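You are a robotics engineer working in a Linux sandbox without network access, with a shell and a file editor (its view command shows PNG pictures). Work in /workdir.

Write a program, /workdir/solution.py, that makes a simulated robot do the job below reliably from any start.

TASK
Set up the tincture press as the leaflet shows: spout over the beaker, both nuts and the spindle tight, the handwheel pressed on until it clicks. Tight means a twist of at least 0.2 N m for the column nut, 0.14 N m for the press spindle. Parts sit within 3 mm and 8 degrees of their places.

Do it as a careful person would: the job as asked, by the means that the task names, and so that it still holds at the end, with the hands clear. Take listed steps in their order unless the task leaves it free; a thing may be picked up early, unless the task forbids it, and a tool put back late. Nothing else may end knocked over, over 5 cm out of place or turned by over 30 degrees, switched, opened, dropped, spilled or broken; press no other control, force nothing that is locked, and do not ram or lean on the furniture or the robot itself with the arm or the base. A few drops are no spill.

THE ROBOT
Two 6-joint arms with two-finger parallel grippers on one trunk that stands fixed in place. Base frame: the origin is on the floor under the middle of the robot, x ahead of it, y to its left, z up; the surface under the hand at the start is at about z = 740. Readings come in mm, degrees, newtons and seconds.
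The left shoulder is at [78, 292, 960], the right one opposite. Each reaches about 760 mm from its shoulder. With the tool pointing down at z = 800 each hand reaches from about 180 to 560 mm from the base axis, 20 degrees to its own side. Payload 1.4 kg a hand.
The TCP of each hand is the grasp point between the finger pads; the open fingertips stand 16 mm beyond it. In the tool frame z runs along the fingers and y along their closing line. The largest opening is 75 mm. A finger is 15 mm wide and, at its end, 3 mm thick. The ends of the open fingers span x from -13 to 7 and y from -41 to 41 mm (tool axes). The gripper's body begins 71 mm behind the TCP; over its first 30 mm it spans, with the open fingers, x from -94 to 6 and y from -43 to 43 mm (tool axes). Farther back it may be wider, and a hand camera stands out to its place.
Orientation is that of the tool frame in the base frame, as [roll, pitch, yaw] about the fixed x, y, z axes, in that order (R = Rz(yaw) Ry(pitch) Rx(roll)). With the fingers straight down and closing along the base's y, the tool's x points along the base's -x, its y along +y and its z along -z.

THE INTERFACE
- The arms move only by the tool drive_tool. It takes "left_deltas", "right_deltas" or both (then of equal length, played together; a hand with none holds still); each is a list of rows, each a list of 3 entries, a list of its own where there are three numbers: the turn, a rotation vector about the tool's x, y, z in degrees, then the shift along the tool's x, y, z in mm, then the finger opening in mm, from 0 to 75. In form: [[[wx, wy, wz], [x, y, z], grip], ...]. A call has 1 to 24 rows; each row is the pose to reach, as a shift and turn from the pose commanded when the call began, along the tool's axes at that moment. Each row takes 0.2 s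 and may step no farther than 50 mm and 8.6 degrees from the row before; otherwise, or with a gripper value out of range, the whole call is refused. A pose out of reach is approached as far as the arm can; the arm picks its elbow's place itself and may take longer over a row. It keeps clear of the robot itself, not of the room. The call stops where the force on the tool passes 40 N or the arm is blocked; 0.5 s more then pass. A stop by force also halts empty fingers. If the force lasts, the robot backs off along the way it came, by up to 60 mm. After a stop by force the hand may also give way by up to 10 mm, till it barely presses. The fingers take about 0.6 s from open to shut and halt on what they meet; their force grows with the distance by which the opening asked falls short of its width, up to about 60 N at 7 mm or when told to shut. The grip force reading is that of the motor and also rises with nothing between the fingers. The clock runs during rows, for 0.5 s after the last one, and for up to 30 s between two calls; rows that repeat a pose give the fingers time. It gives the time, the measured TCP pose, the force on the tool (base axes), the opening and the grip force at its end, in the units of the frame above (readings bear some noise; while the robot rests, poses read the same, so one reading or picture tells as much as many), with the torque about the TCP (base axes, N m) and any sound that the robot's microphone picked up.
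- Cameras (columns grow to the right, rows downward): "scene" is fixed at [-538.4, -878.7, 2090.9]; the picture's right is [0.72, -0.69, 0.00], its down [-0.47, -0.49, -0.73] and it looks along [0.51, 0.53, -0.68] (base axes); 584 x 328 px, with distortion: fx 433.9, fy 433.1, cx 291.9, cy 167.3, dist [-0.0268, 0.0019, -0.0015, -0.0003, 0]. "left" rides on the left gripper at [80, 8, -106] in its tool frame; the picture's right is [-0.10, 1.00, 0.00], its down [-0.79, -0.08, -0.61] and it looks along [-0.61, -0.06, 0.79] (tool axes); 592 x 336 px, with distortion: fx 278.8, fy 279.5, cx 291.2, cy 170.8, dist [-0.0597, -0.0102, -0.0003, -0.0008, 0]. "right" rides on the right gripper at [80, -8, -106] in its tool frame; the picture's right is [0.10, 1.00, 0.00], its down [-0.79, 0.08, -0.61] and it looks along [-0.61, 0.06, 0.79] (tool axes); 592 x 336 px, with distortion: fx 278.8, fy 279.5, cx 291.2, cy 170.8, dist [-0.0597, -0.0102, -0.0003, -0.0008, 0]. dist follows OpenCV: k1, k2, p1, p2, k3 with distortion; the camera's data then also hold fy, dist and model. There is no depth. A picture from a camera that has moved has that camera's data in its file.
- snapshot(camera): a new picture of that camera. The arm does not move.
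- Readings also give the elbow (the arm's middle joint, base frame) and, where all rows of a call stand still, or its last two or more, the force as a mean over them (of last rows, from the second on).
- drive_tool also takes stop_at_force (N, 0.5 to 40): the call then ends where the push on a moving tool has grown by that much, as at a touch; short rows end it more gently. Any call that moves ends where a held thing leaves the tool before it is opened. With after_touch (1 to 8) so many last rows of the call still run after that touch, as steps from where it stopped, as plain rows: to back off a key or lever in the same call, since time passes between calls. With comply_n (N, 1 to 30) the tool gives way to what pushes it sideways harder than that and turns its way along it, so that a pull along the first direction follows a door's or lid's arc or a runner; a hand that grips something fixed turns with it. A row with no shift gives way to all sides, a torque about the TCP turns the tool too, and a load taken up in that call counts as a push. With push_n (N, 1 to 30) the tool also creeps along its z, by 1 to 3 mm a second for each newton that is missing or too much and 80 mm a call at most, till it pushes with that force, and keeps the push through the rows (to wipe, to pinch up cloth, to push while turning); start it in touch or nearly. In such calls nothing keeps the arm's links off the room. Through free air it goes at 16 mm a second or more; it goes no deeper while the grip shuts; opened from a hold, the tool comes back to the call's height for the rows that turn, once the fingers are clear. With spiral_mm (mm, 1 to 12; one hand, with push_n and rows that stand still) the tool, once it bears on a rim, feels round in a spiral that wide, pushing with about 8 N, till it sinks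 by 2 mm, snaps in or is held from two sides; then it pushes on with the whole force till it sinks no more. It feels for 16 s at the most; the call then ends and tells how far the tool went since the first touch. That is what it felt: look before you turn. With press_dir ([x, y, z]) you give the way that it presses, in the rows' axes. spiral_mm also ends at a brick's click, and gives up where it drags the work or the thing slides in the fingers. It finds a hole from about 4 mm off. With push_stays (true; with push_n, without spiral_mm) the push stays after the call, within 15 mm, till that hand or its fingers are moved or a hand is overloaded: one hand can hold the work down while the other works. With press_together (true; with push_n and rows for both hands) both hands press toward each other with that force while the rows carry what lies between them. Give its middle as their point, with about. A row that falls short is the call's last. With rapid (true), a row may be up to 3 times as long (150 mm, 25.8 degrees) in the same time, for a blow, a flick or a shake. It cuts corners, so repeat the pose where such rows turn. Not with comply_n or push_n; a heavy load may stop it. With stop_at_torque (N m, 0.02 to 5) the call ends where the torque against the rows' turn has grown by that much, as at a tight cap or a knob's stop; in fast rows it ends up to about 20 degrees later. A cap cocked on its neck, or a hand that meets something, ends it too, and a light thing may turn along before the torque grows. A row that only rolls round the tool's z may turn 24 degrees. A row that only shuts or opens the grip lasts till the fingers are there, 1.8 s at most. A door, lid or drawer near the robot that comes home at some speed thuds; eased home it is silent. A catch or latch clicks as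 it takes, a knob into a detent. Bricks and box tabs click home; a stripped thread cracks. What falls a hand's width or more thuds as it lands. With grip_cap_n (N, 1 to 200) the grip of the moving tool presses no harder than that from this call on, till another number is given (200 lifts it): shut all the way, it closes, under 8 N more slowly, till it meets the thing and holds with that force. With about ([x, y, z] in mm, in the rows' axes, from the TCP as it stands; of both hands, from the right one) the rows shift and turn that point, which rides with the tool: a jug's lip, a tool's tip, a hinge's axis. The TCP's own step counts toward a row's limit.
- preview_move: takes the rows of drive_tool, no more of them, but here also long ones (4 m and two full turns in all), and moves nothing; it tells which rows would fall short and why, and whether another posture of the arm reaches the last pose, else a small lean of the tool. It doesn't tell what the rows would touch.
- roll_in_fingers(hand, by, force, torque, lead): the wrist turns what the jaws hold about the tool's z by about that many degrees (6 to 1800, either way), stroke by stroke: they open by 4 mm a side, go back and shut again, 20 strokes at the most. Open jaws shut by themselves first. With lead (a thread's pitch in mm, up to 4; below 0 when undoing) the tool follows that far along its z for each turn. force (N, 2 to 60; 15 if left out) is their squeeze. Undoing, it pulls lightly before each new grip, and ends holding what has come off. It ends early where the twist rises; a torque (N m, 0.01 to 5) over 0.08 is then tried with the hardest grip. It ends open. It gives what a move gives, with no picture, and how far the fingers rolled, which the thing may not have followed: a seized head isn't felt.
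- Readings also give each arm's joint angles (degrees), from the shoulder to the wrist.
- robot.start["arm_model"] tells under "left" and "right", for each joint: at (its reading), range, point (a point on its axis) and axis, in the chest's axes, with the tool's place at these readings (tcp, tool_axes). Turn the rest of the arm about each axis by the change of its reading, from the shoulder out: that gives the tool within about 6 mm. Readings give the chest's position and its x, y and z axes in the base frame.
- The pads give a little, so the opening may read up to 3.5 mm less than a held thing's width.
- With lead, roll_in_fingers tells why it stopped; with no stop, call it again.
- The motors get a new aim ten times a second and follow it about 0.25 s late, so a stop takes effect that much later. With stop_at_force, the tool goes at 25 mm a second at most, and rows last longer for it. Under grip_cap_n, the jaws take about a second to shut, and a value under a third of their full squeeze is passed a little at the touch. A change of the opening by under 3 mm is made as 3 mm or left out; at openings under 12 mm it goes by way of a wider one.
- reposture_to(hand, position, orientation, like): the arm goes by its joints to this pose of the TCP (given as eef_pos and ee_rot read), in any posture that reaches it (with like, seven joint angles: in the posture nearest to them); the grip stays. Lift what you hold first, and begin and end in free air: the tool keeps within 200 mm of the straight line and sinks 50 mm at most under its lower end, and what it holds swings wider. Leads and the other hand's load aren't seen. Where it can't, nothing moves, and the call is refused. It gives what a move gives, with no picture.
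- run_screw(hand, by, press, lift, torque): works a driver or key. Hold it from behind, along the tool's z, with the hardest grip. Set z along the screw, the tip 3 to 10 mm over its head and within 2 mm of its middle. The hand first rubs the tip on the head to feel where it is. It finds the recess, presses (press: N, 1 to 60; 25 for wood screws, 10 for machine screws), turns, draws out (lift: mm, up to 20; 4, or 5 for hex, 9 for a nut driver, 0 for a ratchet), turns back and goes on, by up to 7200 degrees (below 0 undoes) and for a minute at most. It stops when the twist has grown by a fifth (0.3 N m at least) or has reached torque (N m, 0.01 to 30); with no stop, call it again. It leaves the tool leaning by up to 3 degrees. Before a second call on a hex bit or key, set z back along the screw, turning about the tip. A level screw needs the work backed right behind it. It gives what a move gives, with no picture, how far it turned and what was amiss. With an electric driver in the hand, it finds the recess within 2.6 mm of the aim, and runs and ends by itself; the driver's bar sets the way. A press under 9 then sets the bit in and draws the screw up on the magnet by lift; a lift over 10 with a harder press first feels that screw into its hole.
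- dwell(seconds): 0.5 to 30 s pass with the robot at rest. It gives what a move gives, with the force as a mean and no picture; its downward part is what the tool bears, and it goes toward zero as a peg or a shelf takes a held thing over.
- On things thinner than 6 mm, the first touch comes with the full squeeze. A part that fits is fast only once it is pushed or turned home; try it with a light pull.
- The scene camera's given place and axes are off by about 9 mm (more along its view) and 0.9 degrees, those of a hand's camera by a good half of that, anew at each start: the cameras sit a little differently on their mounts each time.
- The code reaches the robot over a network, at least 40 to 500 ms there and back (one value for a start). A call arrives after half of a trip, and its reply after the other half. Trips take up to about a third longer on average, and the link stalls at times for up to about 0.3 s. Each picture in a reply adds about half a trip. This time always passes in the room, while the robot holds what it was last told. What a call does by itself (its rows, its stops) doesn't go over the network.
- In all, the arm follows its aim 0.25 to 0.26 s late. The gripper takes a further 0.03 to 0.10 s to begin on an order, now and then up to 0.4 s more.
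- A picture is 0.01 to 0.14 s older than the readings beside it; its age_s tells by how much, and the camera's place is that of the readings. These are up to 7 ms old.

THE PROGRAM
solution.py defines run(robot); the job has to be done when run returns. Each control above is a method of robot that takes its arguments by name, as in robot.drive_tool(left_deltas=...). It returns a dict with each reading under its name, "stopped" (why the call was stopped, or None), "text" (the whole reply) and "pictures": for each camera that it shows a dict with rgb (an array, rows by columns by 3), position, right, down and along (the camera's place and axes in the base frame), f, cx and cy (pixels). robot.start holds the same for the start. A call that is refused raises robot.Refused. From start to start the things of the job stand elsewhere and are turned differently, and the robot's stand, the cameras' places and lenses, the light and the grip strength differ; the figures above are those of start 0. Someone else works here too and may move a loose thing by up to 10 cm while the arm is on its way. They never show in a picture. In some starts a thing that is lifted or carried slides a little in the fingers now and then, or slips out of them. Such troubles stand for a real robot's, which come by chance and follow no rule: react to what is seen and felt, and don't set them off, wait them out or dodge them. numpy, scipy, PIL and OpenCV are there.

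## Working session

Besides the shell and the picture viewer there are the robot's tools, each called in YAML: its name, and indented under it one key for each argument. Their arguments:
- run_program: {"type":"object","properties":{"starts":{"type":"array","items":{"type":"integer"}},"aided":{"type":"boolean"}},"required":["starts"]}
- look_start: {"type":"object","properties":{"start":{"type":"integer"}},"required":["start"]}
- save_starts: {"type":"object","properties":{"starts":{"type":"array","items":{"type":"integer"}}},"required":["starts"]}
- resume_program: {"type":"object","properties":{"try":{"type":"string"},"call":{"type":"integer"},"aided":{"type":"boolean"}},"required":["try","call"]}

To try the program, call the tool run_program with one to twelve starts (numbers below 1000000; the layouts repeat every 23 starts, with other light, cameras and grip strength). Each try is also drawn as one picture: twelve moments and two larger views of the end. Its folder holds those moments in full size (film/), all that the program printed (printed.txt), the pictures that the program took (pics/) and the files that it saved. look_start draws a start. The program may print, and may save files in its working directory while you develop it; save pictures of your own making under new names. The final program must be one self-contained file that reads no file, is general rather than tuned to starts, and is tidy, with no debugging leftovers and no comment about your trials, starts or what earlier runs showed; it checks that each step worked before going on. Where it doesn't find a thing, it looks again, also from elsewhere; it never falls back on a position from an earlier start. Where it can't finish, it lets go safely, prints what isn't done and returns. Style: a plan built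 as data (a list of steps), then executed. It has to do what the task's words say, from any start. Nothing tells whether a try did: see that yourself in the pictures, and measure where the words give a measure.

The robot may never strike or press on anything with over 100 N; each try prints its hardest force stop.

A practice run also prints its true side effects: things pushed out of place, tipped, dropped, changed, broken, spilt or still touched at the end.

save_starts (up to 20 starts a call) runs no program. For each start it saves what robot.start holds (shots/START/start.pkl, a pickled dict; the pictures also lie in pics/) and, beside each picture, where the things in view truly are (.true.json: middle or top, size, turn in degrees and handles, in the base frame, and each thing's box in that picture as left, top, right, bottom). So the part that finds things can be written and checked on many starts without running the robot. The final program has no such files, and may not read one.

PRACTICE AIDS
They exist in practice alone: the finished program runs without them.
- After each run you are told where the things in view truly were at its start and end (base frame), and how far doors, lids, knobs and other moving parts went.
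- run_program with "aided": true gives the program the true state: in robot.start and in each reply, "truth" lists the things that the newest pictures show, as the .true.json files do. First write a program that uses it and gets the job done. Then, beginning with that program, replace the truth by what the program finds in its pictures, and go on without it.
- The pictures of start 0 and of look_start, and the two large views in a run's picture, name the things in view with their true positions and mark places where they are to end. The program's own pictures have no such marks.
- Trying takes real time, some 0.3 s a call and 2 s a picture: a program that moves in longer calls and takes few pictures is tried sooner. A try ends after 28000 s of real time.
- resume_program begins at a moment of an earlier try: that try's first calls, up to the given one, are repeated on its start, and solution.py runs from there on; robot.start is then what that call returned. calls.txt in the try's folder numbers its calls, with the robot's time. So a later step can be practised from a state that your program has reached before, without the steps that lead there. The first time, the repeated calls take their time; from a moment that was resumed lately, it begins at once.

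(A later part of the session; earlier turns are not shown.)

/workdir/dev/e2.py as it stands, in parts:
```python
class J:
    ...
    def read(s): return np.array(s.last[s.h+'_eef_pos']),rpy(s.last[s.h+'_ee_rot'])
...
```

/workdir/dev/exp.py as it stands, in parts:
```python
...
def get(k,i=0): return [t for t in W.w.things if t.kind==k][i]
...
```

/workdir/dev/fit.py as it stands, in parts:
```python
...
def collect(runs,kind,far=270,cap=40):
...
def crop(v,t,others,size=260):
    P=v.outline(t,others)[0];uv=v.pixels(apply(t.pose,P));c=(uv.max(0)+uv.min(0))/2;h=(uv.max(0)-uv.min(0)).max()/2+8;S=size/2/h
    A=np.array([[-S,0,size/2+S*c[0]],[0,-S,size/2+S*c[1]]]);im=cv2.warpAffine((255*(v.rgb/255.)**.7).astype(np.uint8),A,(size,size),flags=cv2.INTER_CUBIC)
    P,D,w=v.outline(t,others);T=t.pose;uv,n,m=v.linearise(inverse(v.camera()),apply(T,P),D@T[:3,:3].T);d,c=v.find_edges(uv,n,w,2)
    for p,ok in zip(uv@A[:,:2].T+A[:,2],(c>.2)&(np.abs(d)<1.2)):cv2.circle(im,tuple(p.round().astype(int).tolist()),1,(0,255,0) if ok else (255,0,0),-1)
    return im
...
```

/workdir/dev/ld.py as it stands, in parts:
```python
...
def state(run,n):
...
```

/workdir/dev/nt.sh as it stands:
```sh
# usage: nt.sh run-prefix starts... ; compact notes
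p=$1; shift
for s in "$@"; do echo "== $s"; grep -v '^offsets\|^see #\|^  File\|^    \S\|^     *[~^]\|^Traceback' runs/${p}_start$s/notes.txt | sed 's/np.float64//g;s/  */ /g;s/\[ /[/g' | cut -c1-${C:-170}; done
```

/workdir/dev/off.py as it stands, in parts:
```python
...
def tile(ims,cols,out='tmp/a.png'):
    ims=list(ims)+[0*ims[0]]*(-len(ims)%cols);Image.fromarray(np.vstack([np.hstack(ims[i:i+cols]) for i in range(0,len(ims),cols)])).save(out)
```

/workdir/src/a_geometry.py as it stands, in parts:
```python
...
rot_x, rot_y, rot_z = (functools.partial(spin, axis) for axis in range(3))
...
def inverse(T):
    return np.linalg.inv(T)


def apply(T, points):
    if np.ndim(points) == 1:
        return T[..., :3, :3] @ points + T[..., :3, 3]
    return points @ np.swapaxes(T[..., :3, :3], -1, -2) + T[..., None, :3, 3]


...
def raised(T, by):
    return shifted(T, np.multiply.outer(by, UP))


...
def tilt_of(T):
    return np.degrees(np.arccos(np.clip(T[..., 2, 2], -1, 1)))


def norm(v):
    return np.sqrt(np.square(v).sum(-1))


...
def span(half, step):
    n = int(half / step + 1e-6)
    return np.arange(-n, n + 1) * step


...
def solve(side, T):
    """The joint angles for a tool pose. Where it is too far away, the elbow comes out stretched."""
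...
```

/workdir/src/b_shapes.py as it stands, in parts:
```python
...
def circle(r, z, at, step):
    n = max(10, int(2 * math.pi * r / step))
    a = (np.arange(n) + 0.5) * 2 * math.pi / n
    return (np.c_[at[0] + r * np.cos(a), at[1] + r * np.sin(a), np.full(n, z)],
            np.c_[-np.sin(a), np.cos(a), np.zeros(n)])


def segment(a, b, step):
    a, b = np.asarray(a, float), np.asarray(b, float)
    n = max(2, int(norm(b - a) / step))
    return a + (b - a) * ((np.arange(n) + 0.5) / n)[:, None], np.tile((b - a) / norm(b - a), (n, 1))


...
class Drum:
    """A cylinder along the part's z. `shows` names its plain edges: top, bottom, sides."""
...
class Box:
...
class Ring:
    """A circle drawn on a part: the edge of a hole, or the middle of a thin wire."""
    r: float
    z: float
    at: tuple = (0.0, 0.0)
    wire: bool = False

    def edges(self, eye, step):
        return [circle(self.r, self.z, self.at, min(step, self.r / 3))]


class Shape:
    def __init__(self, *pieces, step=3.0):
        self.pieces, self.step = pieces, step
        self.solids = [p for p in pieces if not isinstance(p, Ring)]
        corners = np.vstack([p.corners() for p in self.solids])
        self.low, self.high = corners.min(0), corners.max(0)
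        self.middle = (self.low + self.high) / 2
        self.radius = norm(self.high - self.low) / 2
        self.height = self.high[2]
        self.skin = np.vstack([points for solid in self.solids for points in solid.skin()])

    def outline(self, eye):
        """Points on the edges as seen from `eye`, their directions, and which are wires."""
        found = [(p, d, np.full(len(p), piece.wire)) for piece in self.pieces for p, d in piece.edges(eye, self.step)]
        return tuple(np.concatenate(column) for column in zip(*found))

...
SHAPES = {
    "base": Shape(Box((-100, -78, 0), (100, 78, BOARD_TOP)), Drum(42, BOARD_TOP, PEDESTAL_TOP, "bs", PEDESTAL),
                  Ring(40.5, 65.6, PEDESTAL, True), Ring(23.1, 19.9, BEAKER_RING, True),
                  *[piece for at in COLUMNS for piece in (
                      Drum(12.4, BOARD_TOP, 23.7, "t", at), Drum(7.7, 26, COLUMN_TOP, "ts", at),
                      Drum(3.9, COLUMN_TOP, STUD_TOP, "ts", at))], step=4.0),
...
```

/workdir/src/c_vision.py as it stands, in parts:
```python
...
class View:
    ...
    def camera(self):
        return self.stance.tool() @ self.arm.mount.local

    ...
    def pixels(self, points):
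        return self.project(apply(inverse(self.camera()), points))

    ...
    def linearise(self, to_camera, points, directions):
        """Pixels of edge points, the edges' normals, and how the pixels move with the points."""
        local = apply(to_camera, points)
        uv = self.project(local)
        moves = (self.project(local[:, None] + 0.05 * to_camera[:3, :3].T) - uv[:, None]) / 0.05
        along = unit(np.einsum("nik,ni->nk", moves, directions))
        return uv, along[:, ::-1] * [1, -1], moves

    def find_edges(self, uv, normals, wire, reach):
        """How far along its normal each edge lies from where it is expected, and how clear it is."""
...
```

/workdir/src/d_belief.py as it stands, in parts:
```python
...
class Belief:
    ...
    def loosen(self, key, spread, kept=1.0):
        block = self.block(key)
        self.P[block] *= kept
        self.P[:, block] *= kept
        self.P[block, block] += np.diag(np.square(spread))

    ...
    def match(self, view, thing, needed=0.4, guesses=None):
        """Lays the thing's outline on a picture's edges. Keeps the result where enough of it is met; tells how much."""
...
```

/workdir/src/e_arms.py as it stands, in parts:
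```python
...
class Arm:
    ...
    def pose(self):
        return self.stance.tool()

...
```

```bash
cd /workdir && cat dev/off.py dev/fit.py; ls runs | tail -20; sh dev/nt.sh 014 13 | head -40
```

```text
import sys,glob,pickle,time;sys.path.insert(0,'/workdir/dev')
for f in sorted(glob.glob('/workdir/src/[a-y]_*.py')): exec(compile(open(f).read(),f,'exec'))
from truth import truth,load
from PIL import Image
import vis0
np.set_printoptions(precision=2,suppress=True,linewidth=220)
def true_things(s):
    o=[]
    for k,x,y,yaw in truth(s):
        if k=='leaflet':continue
        T=on_table(x,y,yaw)
        if k=='pan':T=T@pose(p=[0,11.6,0])
        if k=='spindle':T=pose(rot_z(yaw)@rot_y(-83),[x,y,751])@pose(rot_z(180),[0,0,-42.5])
        o.append(Thing(k,T))
    return o
def overlay(v,things,S=2,others=None,gam=.7,cov=False):
    im=cv2.resize((255*(v.rgb/255.)**gam).astype(np.uint8),None,fx=S,fy=S,interpolation=cv2.INTER_CUBIC)
    if cov:
        for c in cv2.findContours(v.covered,cv2.RETR_LIST,cv2.CHAIN_APPROX_SIMPLE)[0]:cv2.polylines(im,[c*S],True,(255,255,0))
    for t in things:
        P,D,w=v.outline(t,things if others is None else others)
        if not len(P):continue
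        T=t.pose;uv,n,m=v.linearise(inverse(v.camera()),apply(T,P),D@T[:3,:3].T);d,c=v.find_edges(uv,n,w,2)
        for p,ok in zip(uv,(c>.2)&(np.abs(d)<1.2)):cv2.circle(im,tuple(((p+.5)*S-.5).round().astype(int).tolist()),1,(0,255,0) if ok else (255,0,0),-1)
    return im[::-1,::-1]
def tile(ims,cols,out='tmp/a.png'):
    ims=list(ims)+[0*ims[0]]*(-len(ims)%cols);Image.fromarray(np.vstack([np.hstack(ims[i:i+cols]) for i in range(0,len(ims),cols)])).save(out)
# per-edge shape residuals from saved close views
import sys;sys.path.insert(0,'dev')
from ld import *
def labelled(v,t,others):
    P,D,w=v.outline(t,others);eye=apply(inverse(t.pose),v.camera()[:3,3]);lab={}
    for i,pc in enumerate(t.shape.pieces):
        for j,(p,d) in enumerate(pc.edges(eye,t.shape.step)):
            kind='box' if isinstance(pc,Box) else 's' if abs(d[0,2])>.9 else f'z{p[0,2]:.1f}'
            for x in p:lab[x.tobytes()]=(i,kind)
    return P,D,w,[lab[x.tobytes()] for x in P]
def collect(runs,kind,far=270,cap=40):
    out=[]
    for run in runs:
        for f in sorted(glob.glob(f'runs/{run}/s[0-9]*.pkl')):
            d=pickle.load(open(f,'rb'));n=d['n']
            for i,(k,l,o,T) in enumerate(d['things']):
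                if k!=kind:continue
                for j,(h,C,_) in enumerate(d['cams']):
                    p=apply(inverse(C),apply(T,SHAPES[k].middle))
                    if norm(p)<far and p[2]>.75*norm(p):out.append((run,n,i,j))
    rng=np.random.default_rng(0);rng.shuffle(out);return out[:cap]
def crop(v,t,others,size=260):
    P=v.outline(t,others)[0];uv=v.pixels(apply(t.pose,P));c=(uv.max(0)+uv.min(0))/2;h=(uv.max(0)-uv.min(0)).max()/2+8;S=size/2/h
    A=np.array([[-S,0,size/2+S*c[0]],[0,-S,size/2+S*c[1]]]);im=cv2.warpAffine((255*(v.rgb/255.)**.7).astype(np.uint8),A,(size,size),flags=cv2.INTER_CUBIC)
    P,D,w=v.outline(t,others);T=t.pose;uv,n,m=v.linearise(inverse(v.camera()),apply(T,P),D@T[:3,:3].T);d,c=v.find_edges(uv,n,w,2)
    for p,ok in zip(uv@A[:,:2].T+A[:,2],(c>.2)&(np.abs(d)<1.2)):cv2.circle(im,tuple(p.round().astype(int).tolist()),1,(0,255,0) if ok else (255,0,0),-1)
    return im
def fit(runs,kind,far=270,cap=40,show=8,need=.45):
    keys={};rows=[];ims=[];stat={};sup=[]
    for run,n,i,j in collect(runs,kind,far,cap):
        B,V=state(run,n);v=V[j];t=B.things[i];B.loosen(t,(1,1,1,1,1,1));s=B.match(v,t,need)
        if s<need:continue
        sup.append(s)
        if len(ims)<show:ims.append(crop(v,t,B.things));cv2.putText(ims[-1],f'{run[1:3]}_{run[9:]}/{n}{v.arm.side[0]} {s:.2f}',(2,12),0,.4,(255,255,0),1)
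        P,D,w,lab=labelled(v,t,B.things);T=t.pose;X=apply(T,P);uv,nn,m=v.linearise(inverse(v.camera()),X,D@T[:3,:3].T);d,c=v.find_edges(uv,nn,w,3);sl=np.einsum('nik,nk->ni',m,nn)
        J=np.c_[sl,np.radians(np.cross(X-t.middle,sl))];sl=sl@T[:3,:3];E=[]
        for k,(pi,kd) in enumerate(lab):
            st=stat.setdefault((pi,kd),[0,0]);st[0]+=1;st[1]+=(c[k]>.2)&(abs(d[k])<1.2)
            if kd=='box':continue
            pc=t.shape.pieces[pi];E.append((k,keys.setdefault((pi,kd,'r'),len(keys)),sl[k,:2]@unit(P[k,:2]-pc.at)))
            if kd!='s':E.append((k,keys.setdefault((pi,kd,'z'),len(keys)),sl[k,2]))
        rows.append((J,E,d,c/(1+d*d)*4))
    H=np.eye(len(keys))*.5;b=np.zeros(len(keys))
    for J,E,d,w in rows:
        A=np.zeros((len(d),len(keys)))
        for k,c,x in E:A[k,c]=x
        Hp=J.T@(J*w[:,None])+np.diag([1,1,1,2,2,2.]);G=A.T@(J*w[:,None])@inverse(Hp);H+=A.T@(A*w[:,None])-G@(J*w[:,None]).T@A;b+=A.T@(w*d)-G@J.T@(w*d)
    x=np.linalg.solve(H,b);print(kind,len(rows),'support',np.round(np.percentile(sup,[10,50,90]),2) if sup else '')
    for (pi,kd),(a,g) in sorted(stat.items()):print('  ',pi,getattr(SHAPES[kind].pieces[pi],'r',''),kd,f'n{a/len(rows):.0f} met{g/a:.2f}',*[f'd{c}{x[keys[pi,kd,c]]:+.1f}' for c in 'rz' if (pi,kd,c) in keys])
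    return ims
if __name__=='__main__':
    runs=[r[5:] for p in sys.argv[1].split(',') for r in sorted(glob.glob(f'runs/{p}*'))];ims=[]
    for k in sys.argv[3:]:
        o=fit(runs,k,far=420 if k=='base' else 270,show=int(sys.argv[2]));ims+=o+[np.zeros((260,260,3),np.uint8)]*(int(sys.argv[2])-len(o))
    tile(ims,5)
010_start5
010_start7
010_start8
011_start17
011_start6
012_start1
012_start14
012_start20
012_start6
013_start1
013_start13
013_start21
013_start7
014_start0
014_start12
014_start13
014_start21
014_start6
014_start7
015_start3
== 13
bush False
 in hand [0.6 -3.1 17.2] open 29.6 (790.0, 179.0, 2)
 # 29 hover rel [6.6 1.1 37.6] [0.9 -1.2] s0.78 (966.0, 168.0, 1) pitch 19
 # 32 settle [0.01, 0.18, 0.31, 0.21, -0.16, -0.07] rel [1.9 0.9 28.9] [-0.2 -0.6] s0.69 (958.0, 167.0, 1)
 # 35 settle [-0.01, 0.19, 0.01, 0.31, -0.16, 0.11] rel [1.8 0.2 30.3] [-0. -0.4] s0.72 (959.0, 167.0, 1)
 # 38 settle [-0.01, 0.04, 0.06, 0.16, -0.05, 0.01] rel [1.1 0.3 31.1] [0.1 -0.2] s0.72 (960.0, 167.0, 1)
 # 41 touch rel [0.6 0.7 20.6] [0.9 -1.6] s0.72 (949.0, 167.0, 1) lag [-0. 1. 0. 0. -0.1 0.1]
 # 44 press 4 rel [0.8 0.1 16.1] [0.5 -0.4] s0.60 (945.0, 167.0, 1) lag [0.1 0.6 0.5 0.8 -0.1 -0. ]
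 # 47 down rel [0.5 -0.4 16. ] [-0.7 1.1] s0.46 (945.0, 167.0, 2)
 # 50 down rel [0.7 -0.2 16.3] [-0.9 1.3] s0.44 (945.0, 167.0, 2)
 # 53 down rel [0.4 -0.4 15. ] [-0.7 1.4] s0.29 (929.0, 167.0, 1)
 # 58 placed rel [0.5 0.2 -0.1] [0.3 -0. ] s0.77 (929.0, 167.0, 0)
 in hand [6.3 0. 20.7] open 0.0
 sweep 232.5 367.5
 # 74 hover rel [0.3 2.1 25.1] [0.4 0.9] s0.24 (747.0, -150.0, 0) pitch 15
 # 77 settle [-0.14, -0.21, -0.32, -0.36, 0.13, -0.21] rel [-2.2 -0.6 16. ] [-0.2 0.9] s0.20 (747.0, -150.0, 0)
 # 80 settle [0.1, 0.01, -0.13, -0.28, 0.11, 0.13] rel [-0. -0.3 14.6] [0.1 0.3] s0.26 (747.0, -150.0, 0)
 # 83 touch rel [0.1 2.7 4.6] [1.9 -1.5] s0.15 (747.0, -150.0, 0) lag [-0.2 1.2 0. -0.1 -0. -0.1]
 # 86 press 4 rel [0.9 3.3 2.4] [1. -0.4] s0.14 (747.0, -150.0, 0) lag [-0.1 0.4 0.3 -0.1 -0.6 -0. ]
 # 89 first rel [5. 0.3 -3.9] [1.7 -0.8] s0.27 (747.0, -150.0, 0)
 regrip pitch 40 142.5 210.0
 #95 stroke 0 total 128 lag 0.1 Tz -0.39 0.05 F [9.2 6.6 4.3] zh -3.8 rel [0. 0. -3.8] [-0. -0.] s0.30 (747.0, -150.0, 0)
 #101 stroke 1 total 195 lag 0.0 Tz -1.48 0.05 F [4.3 7.9 -0.2] zh -4.9 rel [-0. -0. -3.8] [0. -0.] s0.30 (747.0, -150.0, 0)
 #107 stroke 2 total 263 lag 0.2 Tz -1.44 0.04 F [4.3 7.1 -1.1] zh -2.3 rel [0. -0. -3.8] [0. -0.] s0.21 (747.0, -150.0, 0)
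 #112 stroke 3 total 330 lag -0.0 Tz -1.15 0.04 F [2.8 6.3 0.3] zh -1.9 rel [0. 0. -3.8] [-0. 0.] s0.23 (747.0, -150.0, 0)
 #117 stroke 4 total 398 lag 0.0 Tz -1.66 0.03 F [5.1 8.7 2. ] zh -1.8 rel [0. -0. -3.8] [0. 0.] s0.22 (747.0, -150.0, 0)
 #122 stroke 5 total 465 lag 0.2 Tz -1.81 0.04 F [5.5 9.5 2.4] zh -2.2 rel [0. 0. -3.8] [-0. -0.] s0.18 (747.0, -150.0, 0)
 #127 stroke 6 total 533 lag 0.3 Tz -2.13 0.04 F [6.1 11.3 2.8] zh -1.7 rel [-0. 0. -3.8] [0. -0.] s0.24 (747.0, -150.0, 0)
 #132 stroke 7 total 600 lag 0.2 Tz -1.42 0.03 F [3. 8.3 0.5] zh -1.4 rel [0. 0. -3.8] [-0. -0.] s0.21 (747.0, -150.0, 0)
 #137 stroke 8 total 668 lag 0.3 Tz -1.60 0.03 F [4.3 8.5 1.2] zh -1.3 rel [0. 0. -3.8] [-0. 0.] s0.25 (747.0, -150.0, 0)
 # 139 drive_tool stopped in row 12 (right hand): the held thing left the tool; the commanded pose is now the measured one
<run_path>.Setback: stopped in row 12 (right hand): the held thing left the tool; the commanded pose is now the measured one
```

```bash
cd /workdir && time python dev/fit.py 012,013,014 5 beaker pan plate basket 2>&1 | tail -40
```

```text
beaker 33 support [0.51 0.59 0.81]
   0 20 s n13 met0.65 dr-0.0
   0 20 z0.0 n14 met0.45 dr+0.0 dz+0.2
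   0 20 z40.0 n29 met0.78 dr-0.1 dz+0.1
   1 20 z36.0 n26 met0.48 dr+0.1 dz+0.1
pan 34 support [0.54 0.61 0.74]
   0 38 s n11 met0.66 dr-0.0
   0 38 z0.0 n35 met0.70 dr+0.0 dz+0.2
   1 37.4 z22.0 n60 met0.83 dr-0.1 dz-0.2
   2  box n35 met0.25
plate 18 support [0.56 0.61 0.76]
   0 26.3 z0.0 n20 met0.58 dr+0.0 dz+0.6
   0 26.3 z10.0 n37 met0.66 dr-0.0 dz-0.1
   1 4 z10.0 n11 met0.64 dr-0.3 dz-0.6
basket 28 support [0.73 0.8  0.95]
   0 29 s n28 met0.83 dr+0.1
   0 29 z0.0 n12 met0.78 dr+0.1 dz+0.1
   1 28.4 z70.0 n40 met0.79 dr-0.1 dz+0.0
real	0m9.213s
user	0m15.812s
sys	0m0.919s
```

View /workdir/tmp/a.png

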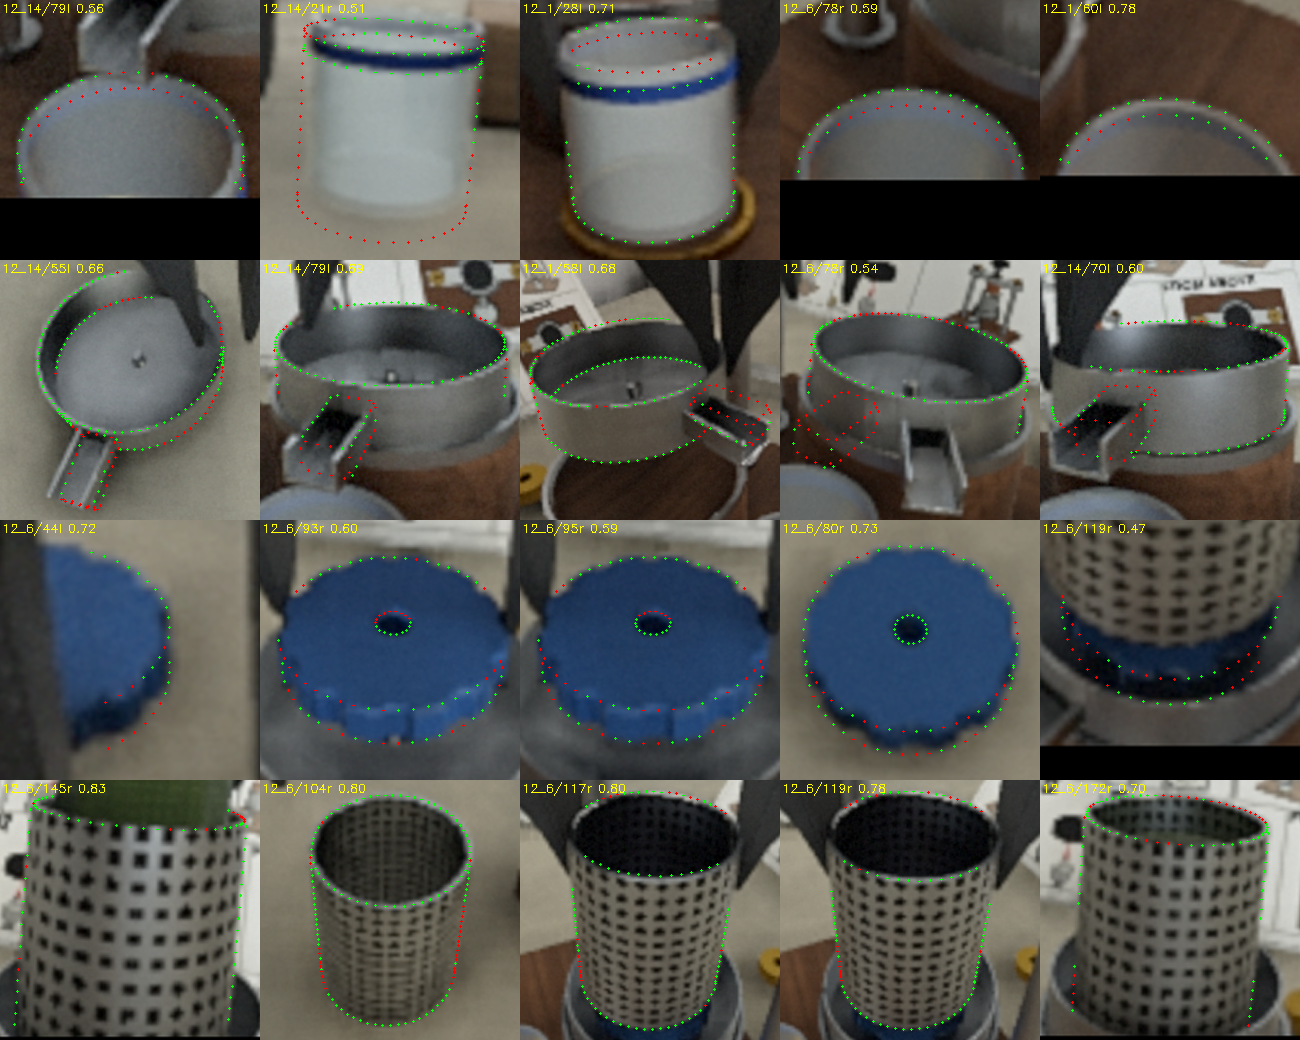

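```bash
cd /workdir && time python dev/fit.py 012,013,014 5 herb piston block wheel 2>&1 | tail -40
```

```text
herb 12 support [0.57 0.77 0.86]
   0 23.7 s n16 met0.90 dr+0.0
   0 23.7 z1.0 n14 met0.50 dr-0.1 dz-0.0
   0 23.7 z47.0 n31 met0.76 dr-0.2 dz-0.0
piston 11 support [0.57 0.75 0.79]
   0 26.5 s n7 met0.69 dr-0.2
   0 26.5 z0.0 n22 met0.53 dr-0.1 dz+0.0
   0 26.5 z12.0 n40 met0.89 dr-0.1 dz-0.0
   1 10.8 s n7 met0.53 dr+0.0
   1 10.8 z29.5 n16 met0.59 dr+0.0 dz-0.3
block 5 support [0.78 0.83 0.88]
   0 22 s n13 met0.94 dr-0.1
   0 22 z0.0 n19 met0.99 dr-0.2 dz+0.2
   0 22 z24.0 n41 met0.79 dr-0.1 dz-0.1
   1 7.8 z24.0 n16 met0.68 dr-0.2 dz+0.2
wheel 3 support [0.82 0.95 0.95]
   0 29 s n5 met0.86 dr-0.2
   0 29 z18.0 n35 met0.86 dr-0.4 dz-0.0
   0 29 z6.0 n19 met0.98 dr-0.1 dz+0.2
real	0m3.564s
user	0m5.853s
sys	0m0.383s
```

View /workdir/tmp/a.png

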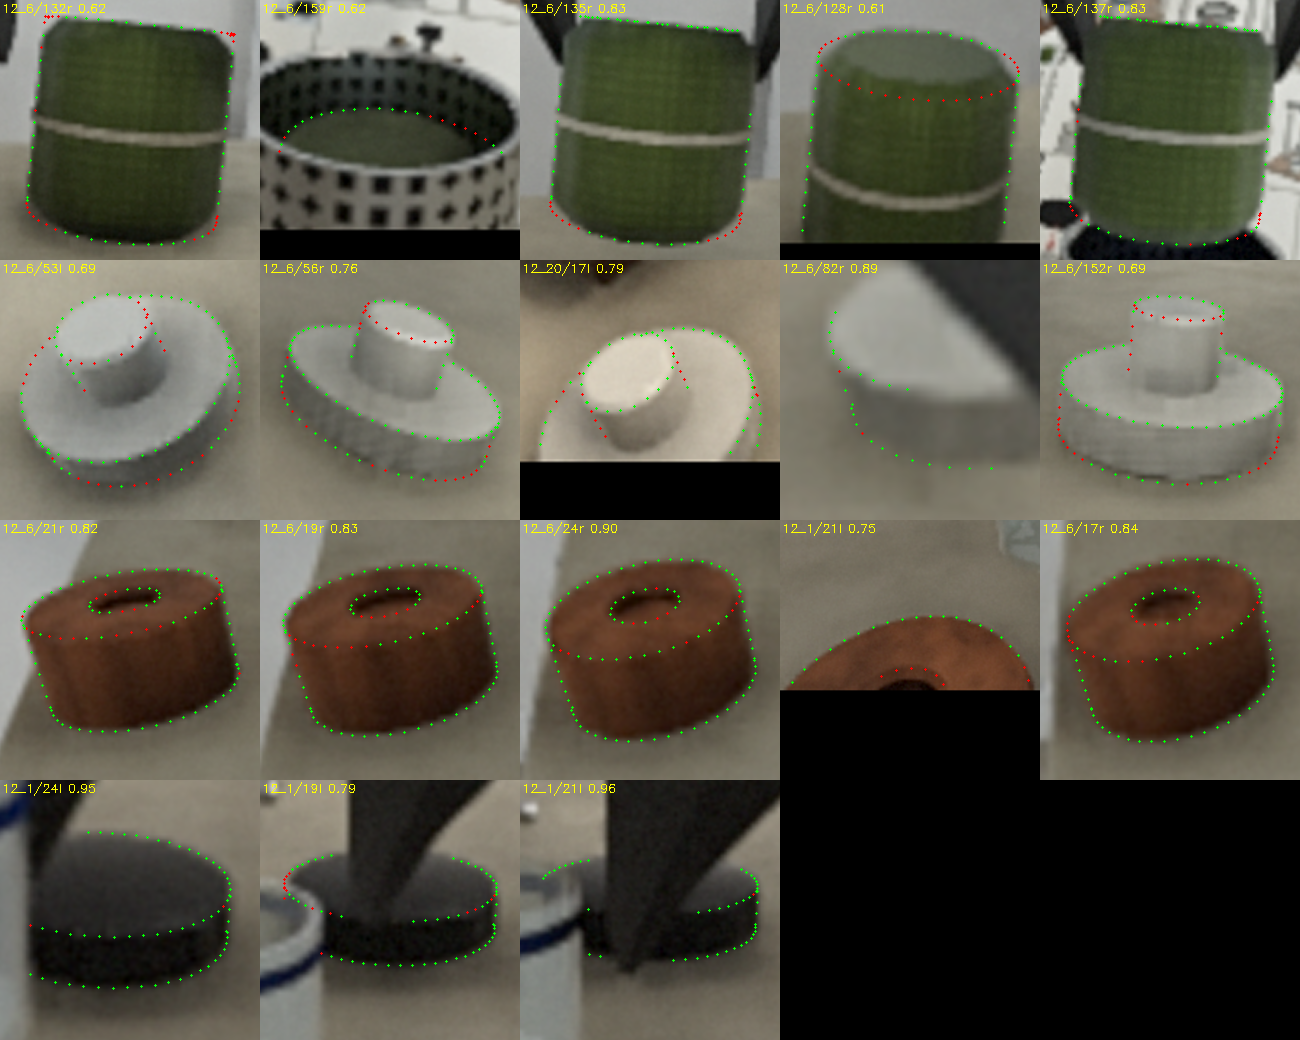

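```bash
cd /workdir && python - <<'E'
import re
p='src/b_shapes.py';s=open(p).read()
s=s.replace('''    wire: bool = False

    def edges(self, eye, step):
        return [circle(self.r, self.z, self.at, min(step, self.r / 3))]
''','''    wire: bool = False
    near_half: bool = False

    def edges(self, eye, step):
        points, directions = circle(self.r, self.z, self.at, min(step, self.r / 3))
        seen = ((points[:, :2] - self.at) * (eye - points)[:, :2]).sum(1) > (0 if self.near_half else -np.inf)
        return [(points[seen], directions[seen])]


@dataclass
class Line:
    a: tuple
    b: tuple
    wire: bool = False

    def edges(self, eye, step):
        return [segment(self.a, self.b, step)]
''')
s=s.replace("if not isinstance(p, Ring)]","if isinstance(p, (Drum, Box))]")
open(p,'w').write(s)
E
cat > dev/pf.py <<'E'
# parametric shape fit: pf(kind, make, params)
import sys;sys.path.insert(0,'dev')
from fit import *
import fit as F_
def pf(kind,make,par,runs='012,013,014',far=270,cap=40,show=10,need=.4,its=3,prep=None,sig=1.5):
    runs=[r[5:] for p in runs.split(',') for r in sorted(glob.glob(f'runs/{p}*'))];names=list(par);x=np.array([par[k] for k in names],float);C=collect(runs,kind,far,cap)
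    for it in range(its+1):
        mk=lambda y:make(**dict(zip(names,y)));SHAPES[kind]=S=mk(x);H=np.eye(len(x))/sig**2;b=np.zeros(len(x));ims=[];sup=[];S2=[mk(x+.01*e) for e in np.eye(len(x))];met={}
        for run,n,i,j in C:
            B,V=state(run,n);v=V[j];t=B.things[i];B.loosen(t,(1,1,1,1,1,1));s=B.match(v,t,need,prep(t) if prep else None)
            if s<need:continue
            sup.append(s)
            if len(ims)<show:ims.append(crop(v,t,B.things));cv2.putText(ims[-1],f'{run[1:3]}_{run[9:]}/{n}{v.arm.side[0]} {s:.2f}',(2,12),0,.4,(255,255,0),1)
            P,D,w=v.outline(t,B.things);T=t.pose;eye=apply(inverse(T),v.camera()[:3,3]);P0=S.outline(eye)[0];idx=norm(P[:,None]-P0).argmin(1)
            lab=np.concatenate([np.full(len(p),10*a+c) for a,pc in enumerate(S.pieces) for c,(p,_) in enumerate(pc.edges(eye,S.step))])[idx]
            X=apply(T,P);uv,nn,m=v.linearise(inverse(v.camera()),X,D@T[:3,:3].T);d,c=v.find_edges(uv,nn,w,3);sl=np.einsum('nik,nk->ni',m,nn);J=np.c_[sl,np.radians(np.cross(X-t.middle,sl))];sl=sl@T[:3,:3]
            for l,ok in zip(lab,(c>.2)&(abs(d)<1.2)):met.setdefault(l,[]).append(ok)
            A=np.array([((Q[idx]-P)*sl).sum(1)/.01 if len(Q)==len(P0) else 0*d for s2 in S2 for Q in [s2.outline(eye)[0]]]).T;A[np.abs(A)>10]=0;w=c/(1+d*d)*4
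            Hp=J.T@(J*w[:,None])+np.diag([1,1,1,2,2,2.]);G=A.T@(J*w[:,None])@inverse(Hp);H+=A.T@(A*w[:,None])-G@(J*w[:,None]).T@A;b+=A.T@(w*d)-G@J.T@(w*d)
        if it<its:x=x+np.clip(1.3*np.linalg.solve(H,b),-1.5,1.5)
    print(kind,len(sup),'support',np.round(np.percentile(sup,[10,50,90]),2),{k:round(float(y),1) for k,y in zip(names,x)},'met',{int(k):round(float(np.mean(y)),2) for k,y in sorted(met.items())})
    return ims+[np.zeros((260,260,3),np.uint8)]*(show-len(ims))
E
cat > tmp/p1.py <<'E'
import sys;sys.path.insert(0,'dev')
from pf import *
ims=pf('beaker',lambda r,h,a,b,ri:Shape(Drum(r,0,h,hollow=True),Ring(r,a,near_half=True),Ring(r,b,near_half=True),Ring(ri,h)),dict(r=20,h=40,a=32,b=35.5,ri=18.2),show=5)
def pan(r,h,w,L,z0,z1,b0,b1,f):
    return Shape(Drum(r,0,h,"bs",hollow=True),Ring(r-.6,h,wire=True),Box((-w,-L,b1),(w,-38,min(b0,b1)+1),False),*[l for s in (-1,1) for l in (Line((s*w,-38,z0),(s*w,-L,z1),True),Line((s*(w+.5),-38,b0),(s*(w+.5),-L,b1)),Line((s*w,-L,z1),(s*w,-L,b1),True))],Line((-w,-L,f),(w,-L,f),True))
ims+=pf('pan',pan,dict(r=38,h=22,w=6,L=61,z0=12,z1=10,b0=3,b1=2,f=2.5),its=6,prep=lambda t:[t.local@pose(rot_z(a)) for a in span(30,5)],cap=24)
tile(ims,5)
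E
time python tmp/p1.py
```

```text
beaker 36 support [0.54 0.68 0.86] {'r': 19.9, 'h': 39.4, 'a': 31.9, 'b': 35.7, 'ri': 18.5} met {0: 0.78, 1: 0.47, 2: 0.63, 3: 0.68, 10: 0.59, 20: 0.9, 30: 0.61}
pan 23 support [0.59 0.68 0.83] {'r': 38.3, 'h': 20.8, 'w': 6.4, 'L': 60.8, 'z0': 11.8, 'z1': 9.8, 'b0': 3.0, 'b1': 1.8, 'f': 3.1} met {0: 0.66, 1: 0.56, 2: 0.67, 10: 0.81, 30: 0.55, 40: 0.52, 50: 0.33, 60: 0.64, 70: 0.48, 80: 0.42, 90: 0.58}
real	0m28.076s
user	0m52.388s
sys	0m2.154s
```

View /workdir/tmp/a.png

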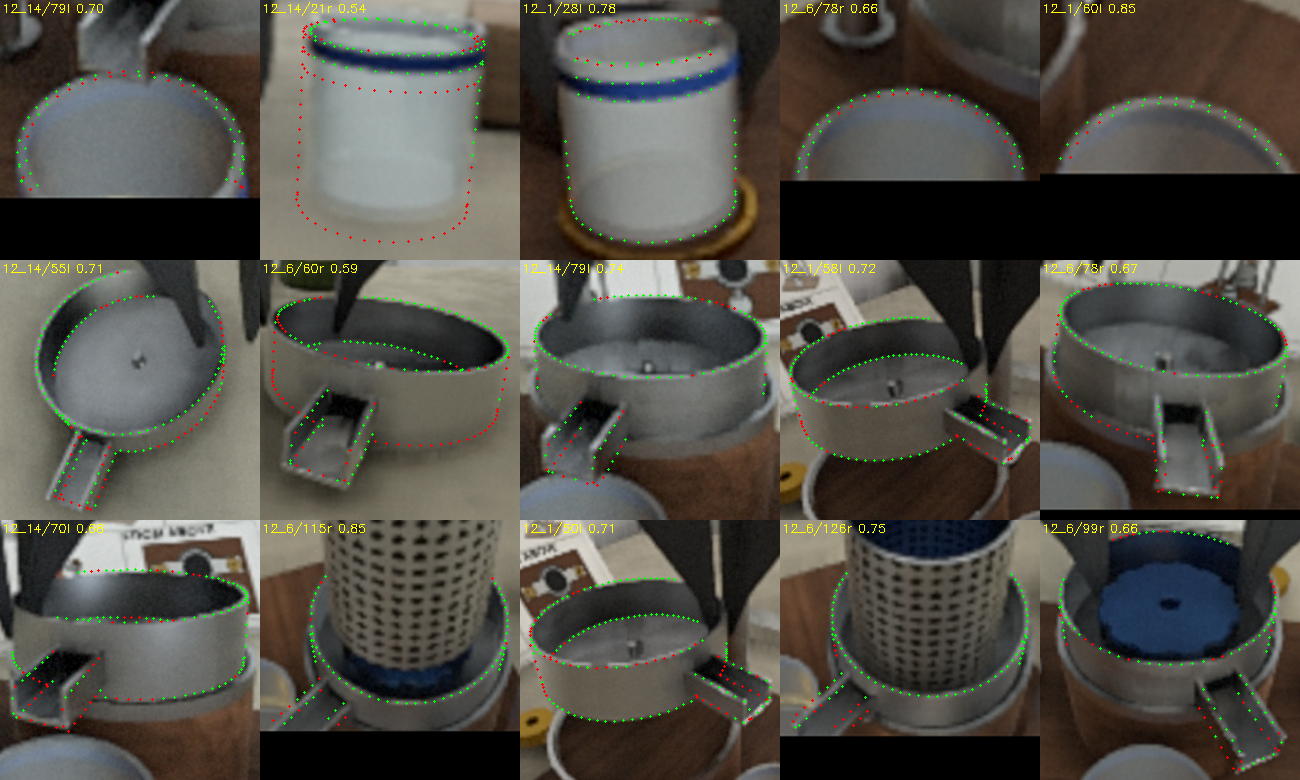

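```bash
cd /workdir && sed -i 's/def pf(kind,make,par,/def pf(kind,make,par,loose=(1,1,1,1,1,1),size=260,/; s/B.loosen(t,(1,1,1,1,1,1));s=B.match(v,t,need,prep/B.loosen(t,loose);s=B.match(v,t,need,prep/; s/ims.append(crop(v,t,B.things))/ims.append(crop(v,t,B.things,size))/; s/np.zeros((260,260,3),np.uint8)\]\*(show/np.zeros((size,size,3),np.uint8)]*(show/' dev/pf.py && cat > tmp/p1.py <<'E'
import sys;sys.path.insert(0,'dev')
from pf import *
def pan(r,h,w,L,z0,z1,b0,b1,f,ri,zi,rr):
    return Shape(Drum(r,0,h,"s",hollow=True),Ring(r,0,near_half=True),Ring(ri,zi),Ring(rr,h,wire=True),Box((-w,-L,b1),(w,-38,min(b0,b1)+1),False),*[l for s in (-1,1) for l in (Line((s*w,-38,z0),(s*w,-L,z1),True),Line((s*(w+.5),-38,b0),(s*(w+.5),-L,b1)),Line((s*w,-L,z1),(s*w,-L,b1),True))],Line((-w,-L,f),(w,-L,f),True),Line((-w+1,-38,z0),(w-1,-38,z0)),step=2.5)
ims=pf('pan',pan,dict(r=38,h=22,w=6.5,L=61.5,z0=12,z1=9,b0=3,b1=0,f=1,ri=36.4,zi=3,rr=37.3),its=8,loose=(1,1,1,1.5,1.5,10),cap=30,size=430,show=6)
tile(ims,3)
E
time python tmp/p1.py
```

```text
pan 28 support [0.46 0.59 0.68] {'r': 37.7, 'h': 20.6, 'w': 6.3, 'L': 60.3, 'z0': 12.6, 'z1': 11.2, 'b0': 4.6, 'b1': 2.2, 'f': 2.3, 'ri': 37.4, 'zi': 0.1, 'rr': 37.1} met {0: 0.5, 1: 0.6, 10: 0.52, 20: 0.52, 30: 0.77, 50: 0.5, 60: 0.44, 70: 0.27, 80: 0.43, 90: 0.35, 100: 0.31, 110: 0.5, 120: 0.45}
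real	0m20.194s
user	0m37.200s
sys	0m2.108s
```

View /workdir/tmp/a.png

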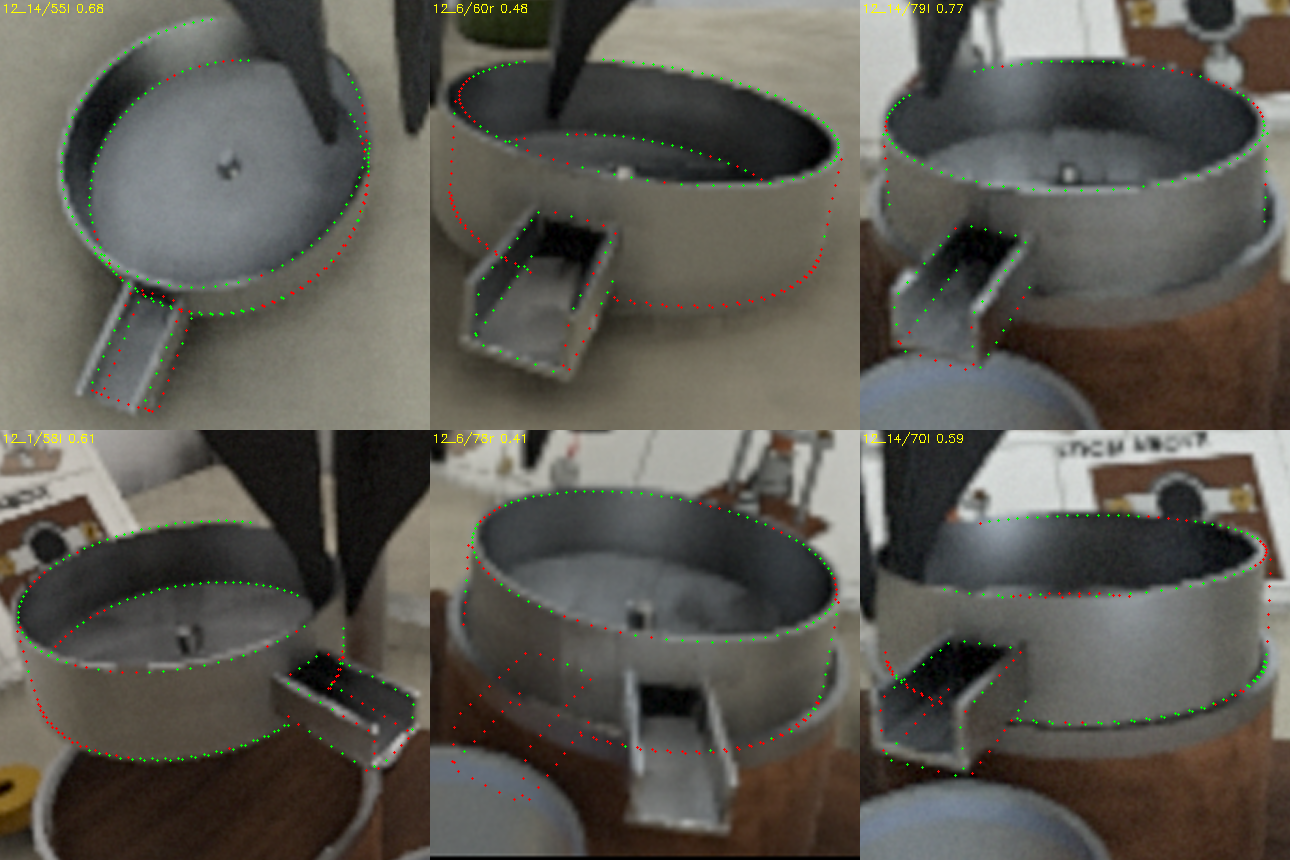

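```bash
cd /workdir && cat > tmp/p2.py <<'E'
import sys;sys.path.insert(0,'dev')
from pf import *
from scipy.optimize import least_squares
def pan(r,h,w,L,z0,z1,b0,b1,f,ri,zi,rr):
    return Shape(Drum(r,0,h,"s",hollow=True),Ring(r,0,near_half=True),Ring(ri,zi),Ring(rr,h,wire=True),Box((-w,-L,b1),(w,-38,min(b0,b1)+1),False),*[l for s in (-1,1) for l in (Line((s*w,-38,z0),(s*w,-L,z1),True),Line((s*(w+.5),-38,b0),(s*(w+.5),-L,b1)),Line((s*w,-L,z1),(s*w,-L,b1),True))],Line((-w,-L,f),(w,-L,f),True),Line((-w+1,-38,z0),(w-1,-38,z0)),step=2.5)
S0=pan(**{'r': 37.7, 'h': 20.6, 'w': 6.3, 'L': 60.3, 'z0': 12.6, 'z1': 11.2, 'b0': 4.6, 'b1': 2.2, 'f': 2.3, 'ri': 37.4, 'zi': 0.1, 'rr': 37.1})
obs={('012_start14',55,0,0):dict(AL=(79,392),AR=(134,409),CL=(133,283),CR=(185,303)),
('012_start6',60,430,0):dict(CL=(535,212),CR=(617,229),AL=(468,280),AR=(569,318),BL=(461,340),BR=(569,379)),
('012_start1',58,0,430):dict(CL=(277,674),AL=(375,729),BL=(376,765),AR=(417,693),BR=(416,733)),
('012_start6',78,430,430):dict(CL=(631,671),CR=(708,679),AL=(637,773),AR=(735,783),BL=(629,823),BR=(728,833)),
('012_start14',70,860,430):dict(CR=(1022,646),AR=(960,708),BR=(962,767),AL=(880,690),BL=(882,748))}
data=[]
for (run,n,ox,oy),o in obs.items():
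    SHAPES['pan']=S0;B,V=state(run,n);v=V[0];t=B.get('pan');B.loosen(t,(1,1,1,1.5,1.5,10));B.match(v,t,.4)
    uv=v.pixels(apply(t.pose,v.outline(t,B.things)[0]));c=(uv.max(0)+uv.min(0))/2;h=(uv.max(0)-uv.min(0)).max()/2+8;S=215/h
    pts={k:c-(np.array(p)-[ox,oy]-215)/S for k,p in o.items()}
    SHAPES['pan']=Shape(Drum(38,0,22,"",hollow=True),Ring(37.3,22,wire=True));B,V=state(run,n);v=V[0];t=B.get('pan');B.loosen(t,(1,1,1,.5,.5,0));s=B.match(v,t,.3);print(run,n,s,t.position,tilt_of(t.pose))
    data.append((v,t.pose,pts))
def res(x):
    w,ya,za,yb,zb,zc=x[:6];r=[]
    for (v,T,pts),yaw,dz in zip(data,x[6:11],x[11:]):
        for k,p in pts.items():
            s=-1 if k[1]=='L' else 1;X={'A':(s*w,-ya,za),'B':(s*w,-yb,zb),'C':(s*w,-37.5,zc)}[k[0]];r+=list(v.pixels(apply(raised(T,dz)@pose(rot_z(yaw)),np.array(X,float)))-p)
    return np.r_[r,x[11:]]
o=least_squares(res,np.r_[7,61,10,61,1,13,0,0,0,25,0,np.zeros(5)]);print(o.x,np.abs(o.fun).max(),o.fun.std())
E
python tmp/p2.py; grep -o '"name": "drip pan"[^}]*' shots/0/pics/000_*.true.json | head -2;  grep -o '"name": "press spindle"[^}]*' shots/0/pics/000_*.true.json | head -1
```

```text
012_start14 55 0.9375 [411.32 420.47 740.  ] 0.0494885122518633
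012_start6 60 0.7638888888888888 [381.53 152.33 739.11] 0.764921673210213
012_start1 58 0.8181818181818182 [545.81  34.17 831.42] 4.270306836461191
012_start6 78 0.9466666666666667 [ 476.62 -224.68  803.14] 0.19423326742975205
012_start14 70 0.7358490566037735 [540.77  31.43 806.31] 0.9715969008955564
[ 6.49 61.83 13.86 61.8   5.35 13.79 -5.08  9.61 -4.31 28.95 -5.53 -1.27 -0.58 -0.15  1.53  0.37] 3.065335941681326 1.0490681992529465
shots/0/pics/000_left.true.json:"name": "drip pan", "centre": [329.0, 490.0, 751.0], "size": [76.0, 100.0, 22.0], "yaw": 174.0, "tilt": 0, "foot_top_z": [740.0, 762.0], "handles": [[333.0, 527.0, 751.0]], "box": [466, 14, 541, 79]
shots/0/pics/000_right.true.json:"name": "drip pan", "centre": [329.0, 490.0, 751.0], "size": [76.0, 100.0, 22.0], "yaw": 174.0, "tilt": 0, "foot_top_z": [740.0, 762.0], "handles": [[333.0, 527.0, 751.0]], "box": [431, 131, 608, 166]
shots/0/pics/000_left.true.json:"name": "press spindle", "centre": [499.0, -317.0, 751.0], "size": [26.0, 26.0, 85.0], "yaw": -51.0, "tilt": 83, "foot_top_z": [733.0, 768.0], "box": [47, 191, 65, 217]
```

```bash
cd /workdir && cat > tmp/p1.py <<'E'
import sys;sys.path.insert(0,'dev')
from pf import *
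def pan(w,z0,b0,f,ri,zi,rr,zr):
    L=61.8
    return Shape(Drum(38,0,22,"s",hollow=True),Ring(38,0,near_half=True),Ring(ri,zi),Ring(rr,zr,wire=True),Box((-w-.6,-L,b0),(w+.6,-38,b0+1.5),False),*[l for s in (-1,1) for l in (Line((s*w,-38,z0),(s*w,-L,z0),True),Line((s*(w+.6),-38,b0),(s*(w+.6),-L,b0)),Line((s*w,-L,z0),(s*w,-L,b0),True))],Line((-w,-L,f),(w,-L,f),True),step=2.5)
ims=pf('pan',pan,dict(w=6.4,z0=13.8,b0=5.2,f=6,ri=36.4,zi=3,rr=37.3,zr=22),its=3,loose=(1,1,.5,1.,1.,2),cap=30,size=325,show=12,prep=lambda t:[t.local@pose(rot_z(a)) for a in span(30,5)],sig=.5)
tile(ims,4)
E
time python tmp/p1.py
```

```text
pan 29 support [0.52 0.72 0.81] {'w': 6.3, 'z0': 13.7, 'b0': 4.8, 'f': 5.6, 'ri': 37.3, 'zi': 1.0, 'rr': 37.4, 'zr': 21.3} met {0: 0.59, 1: 0.63, 10: 0.55, 20: 0.53, 30: 0.82, 50: 0.86, 60: 0.46, 70: 0.52, 80: 0.86, 90: 0.68, 100: 0.55, 110: 0.73}
real	0m16.683s
user	0m30.906s
sys	0m0.772s
```

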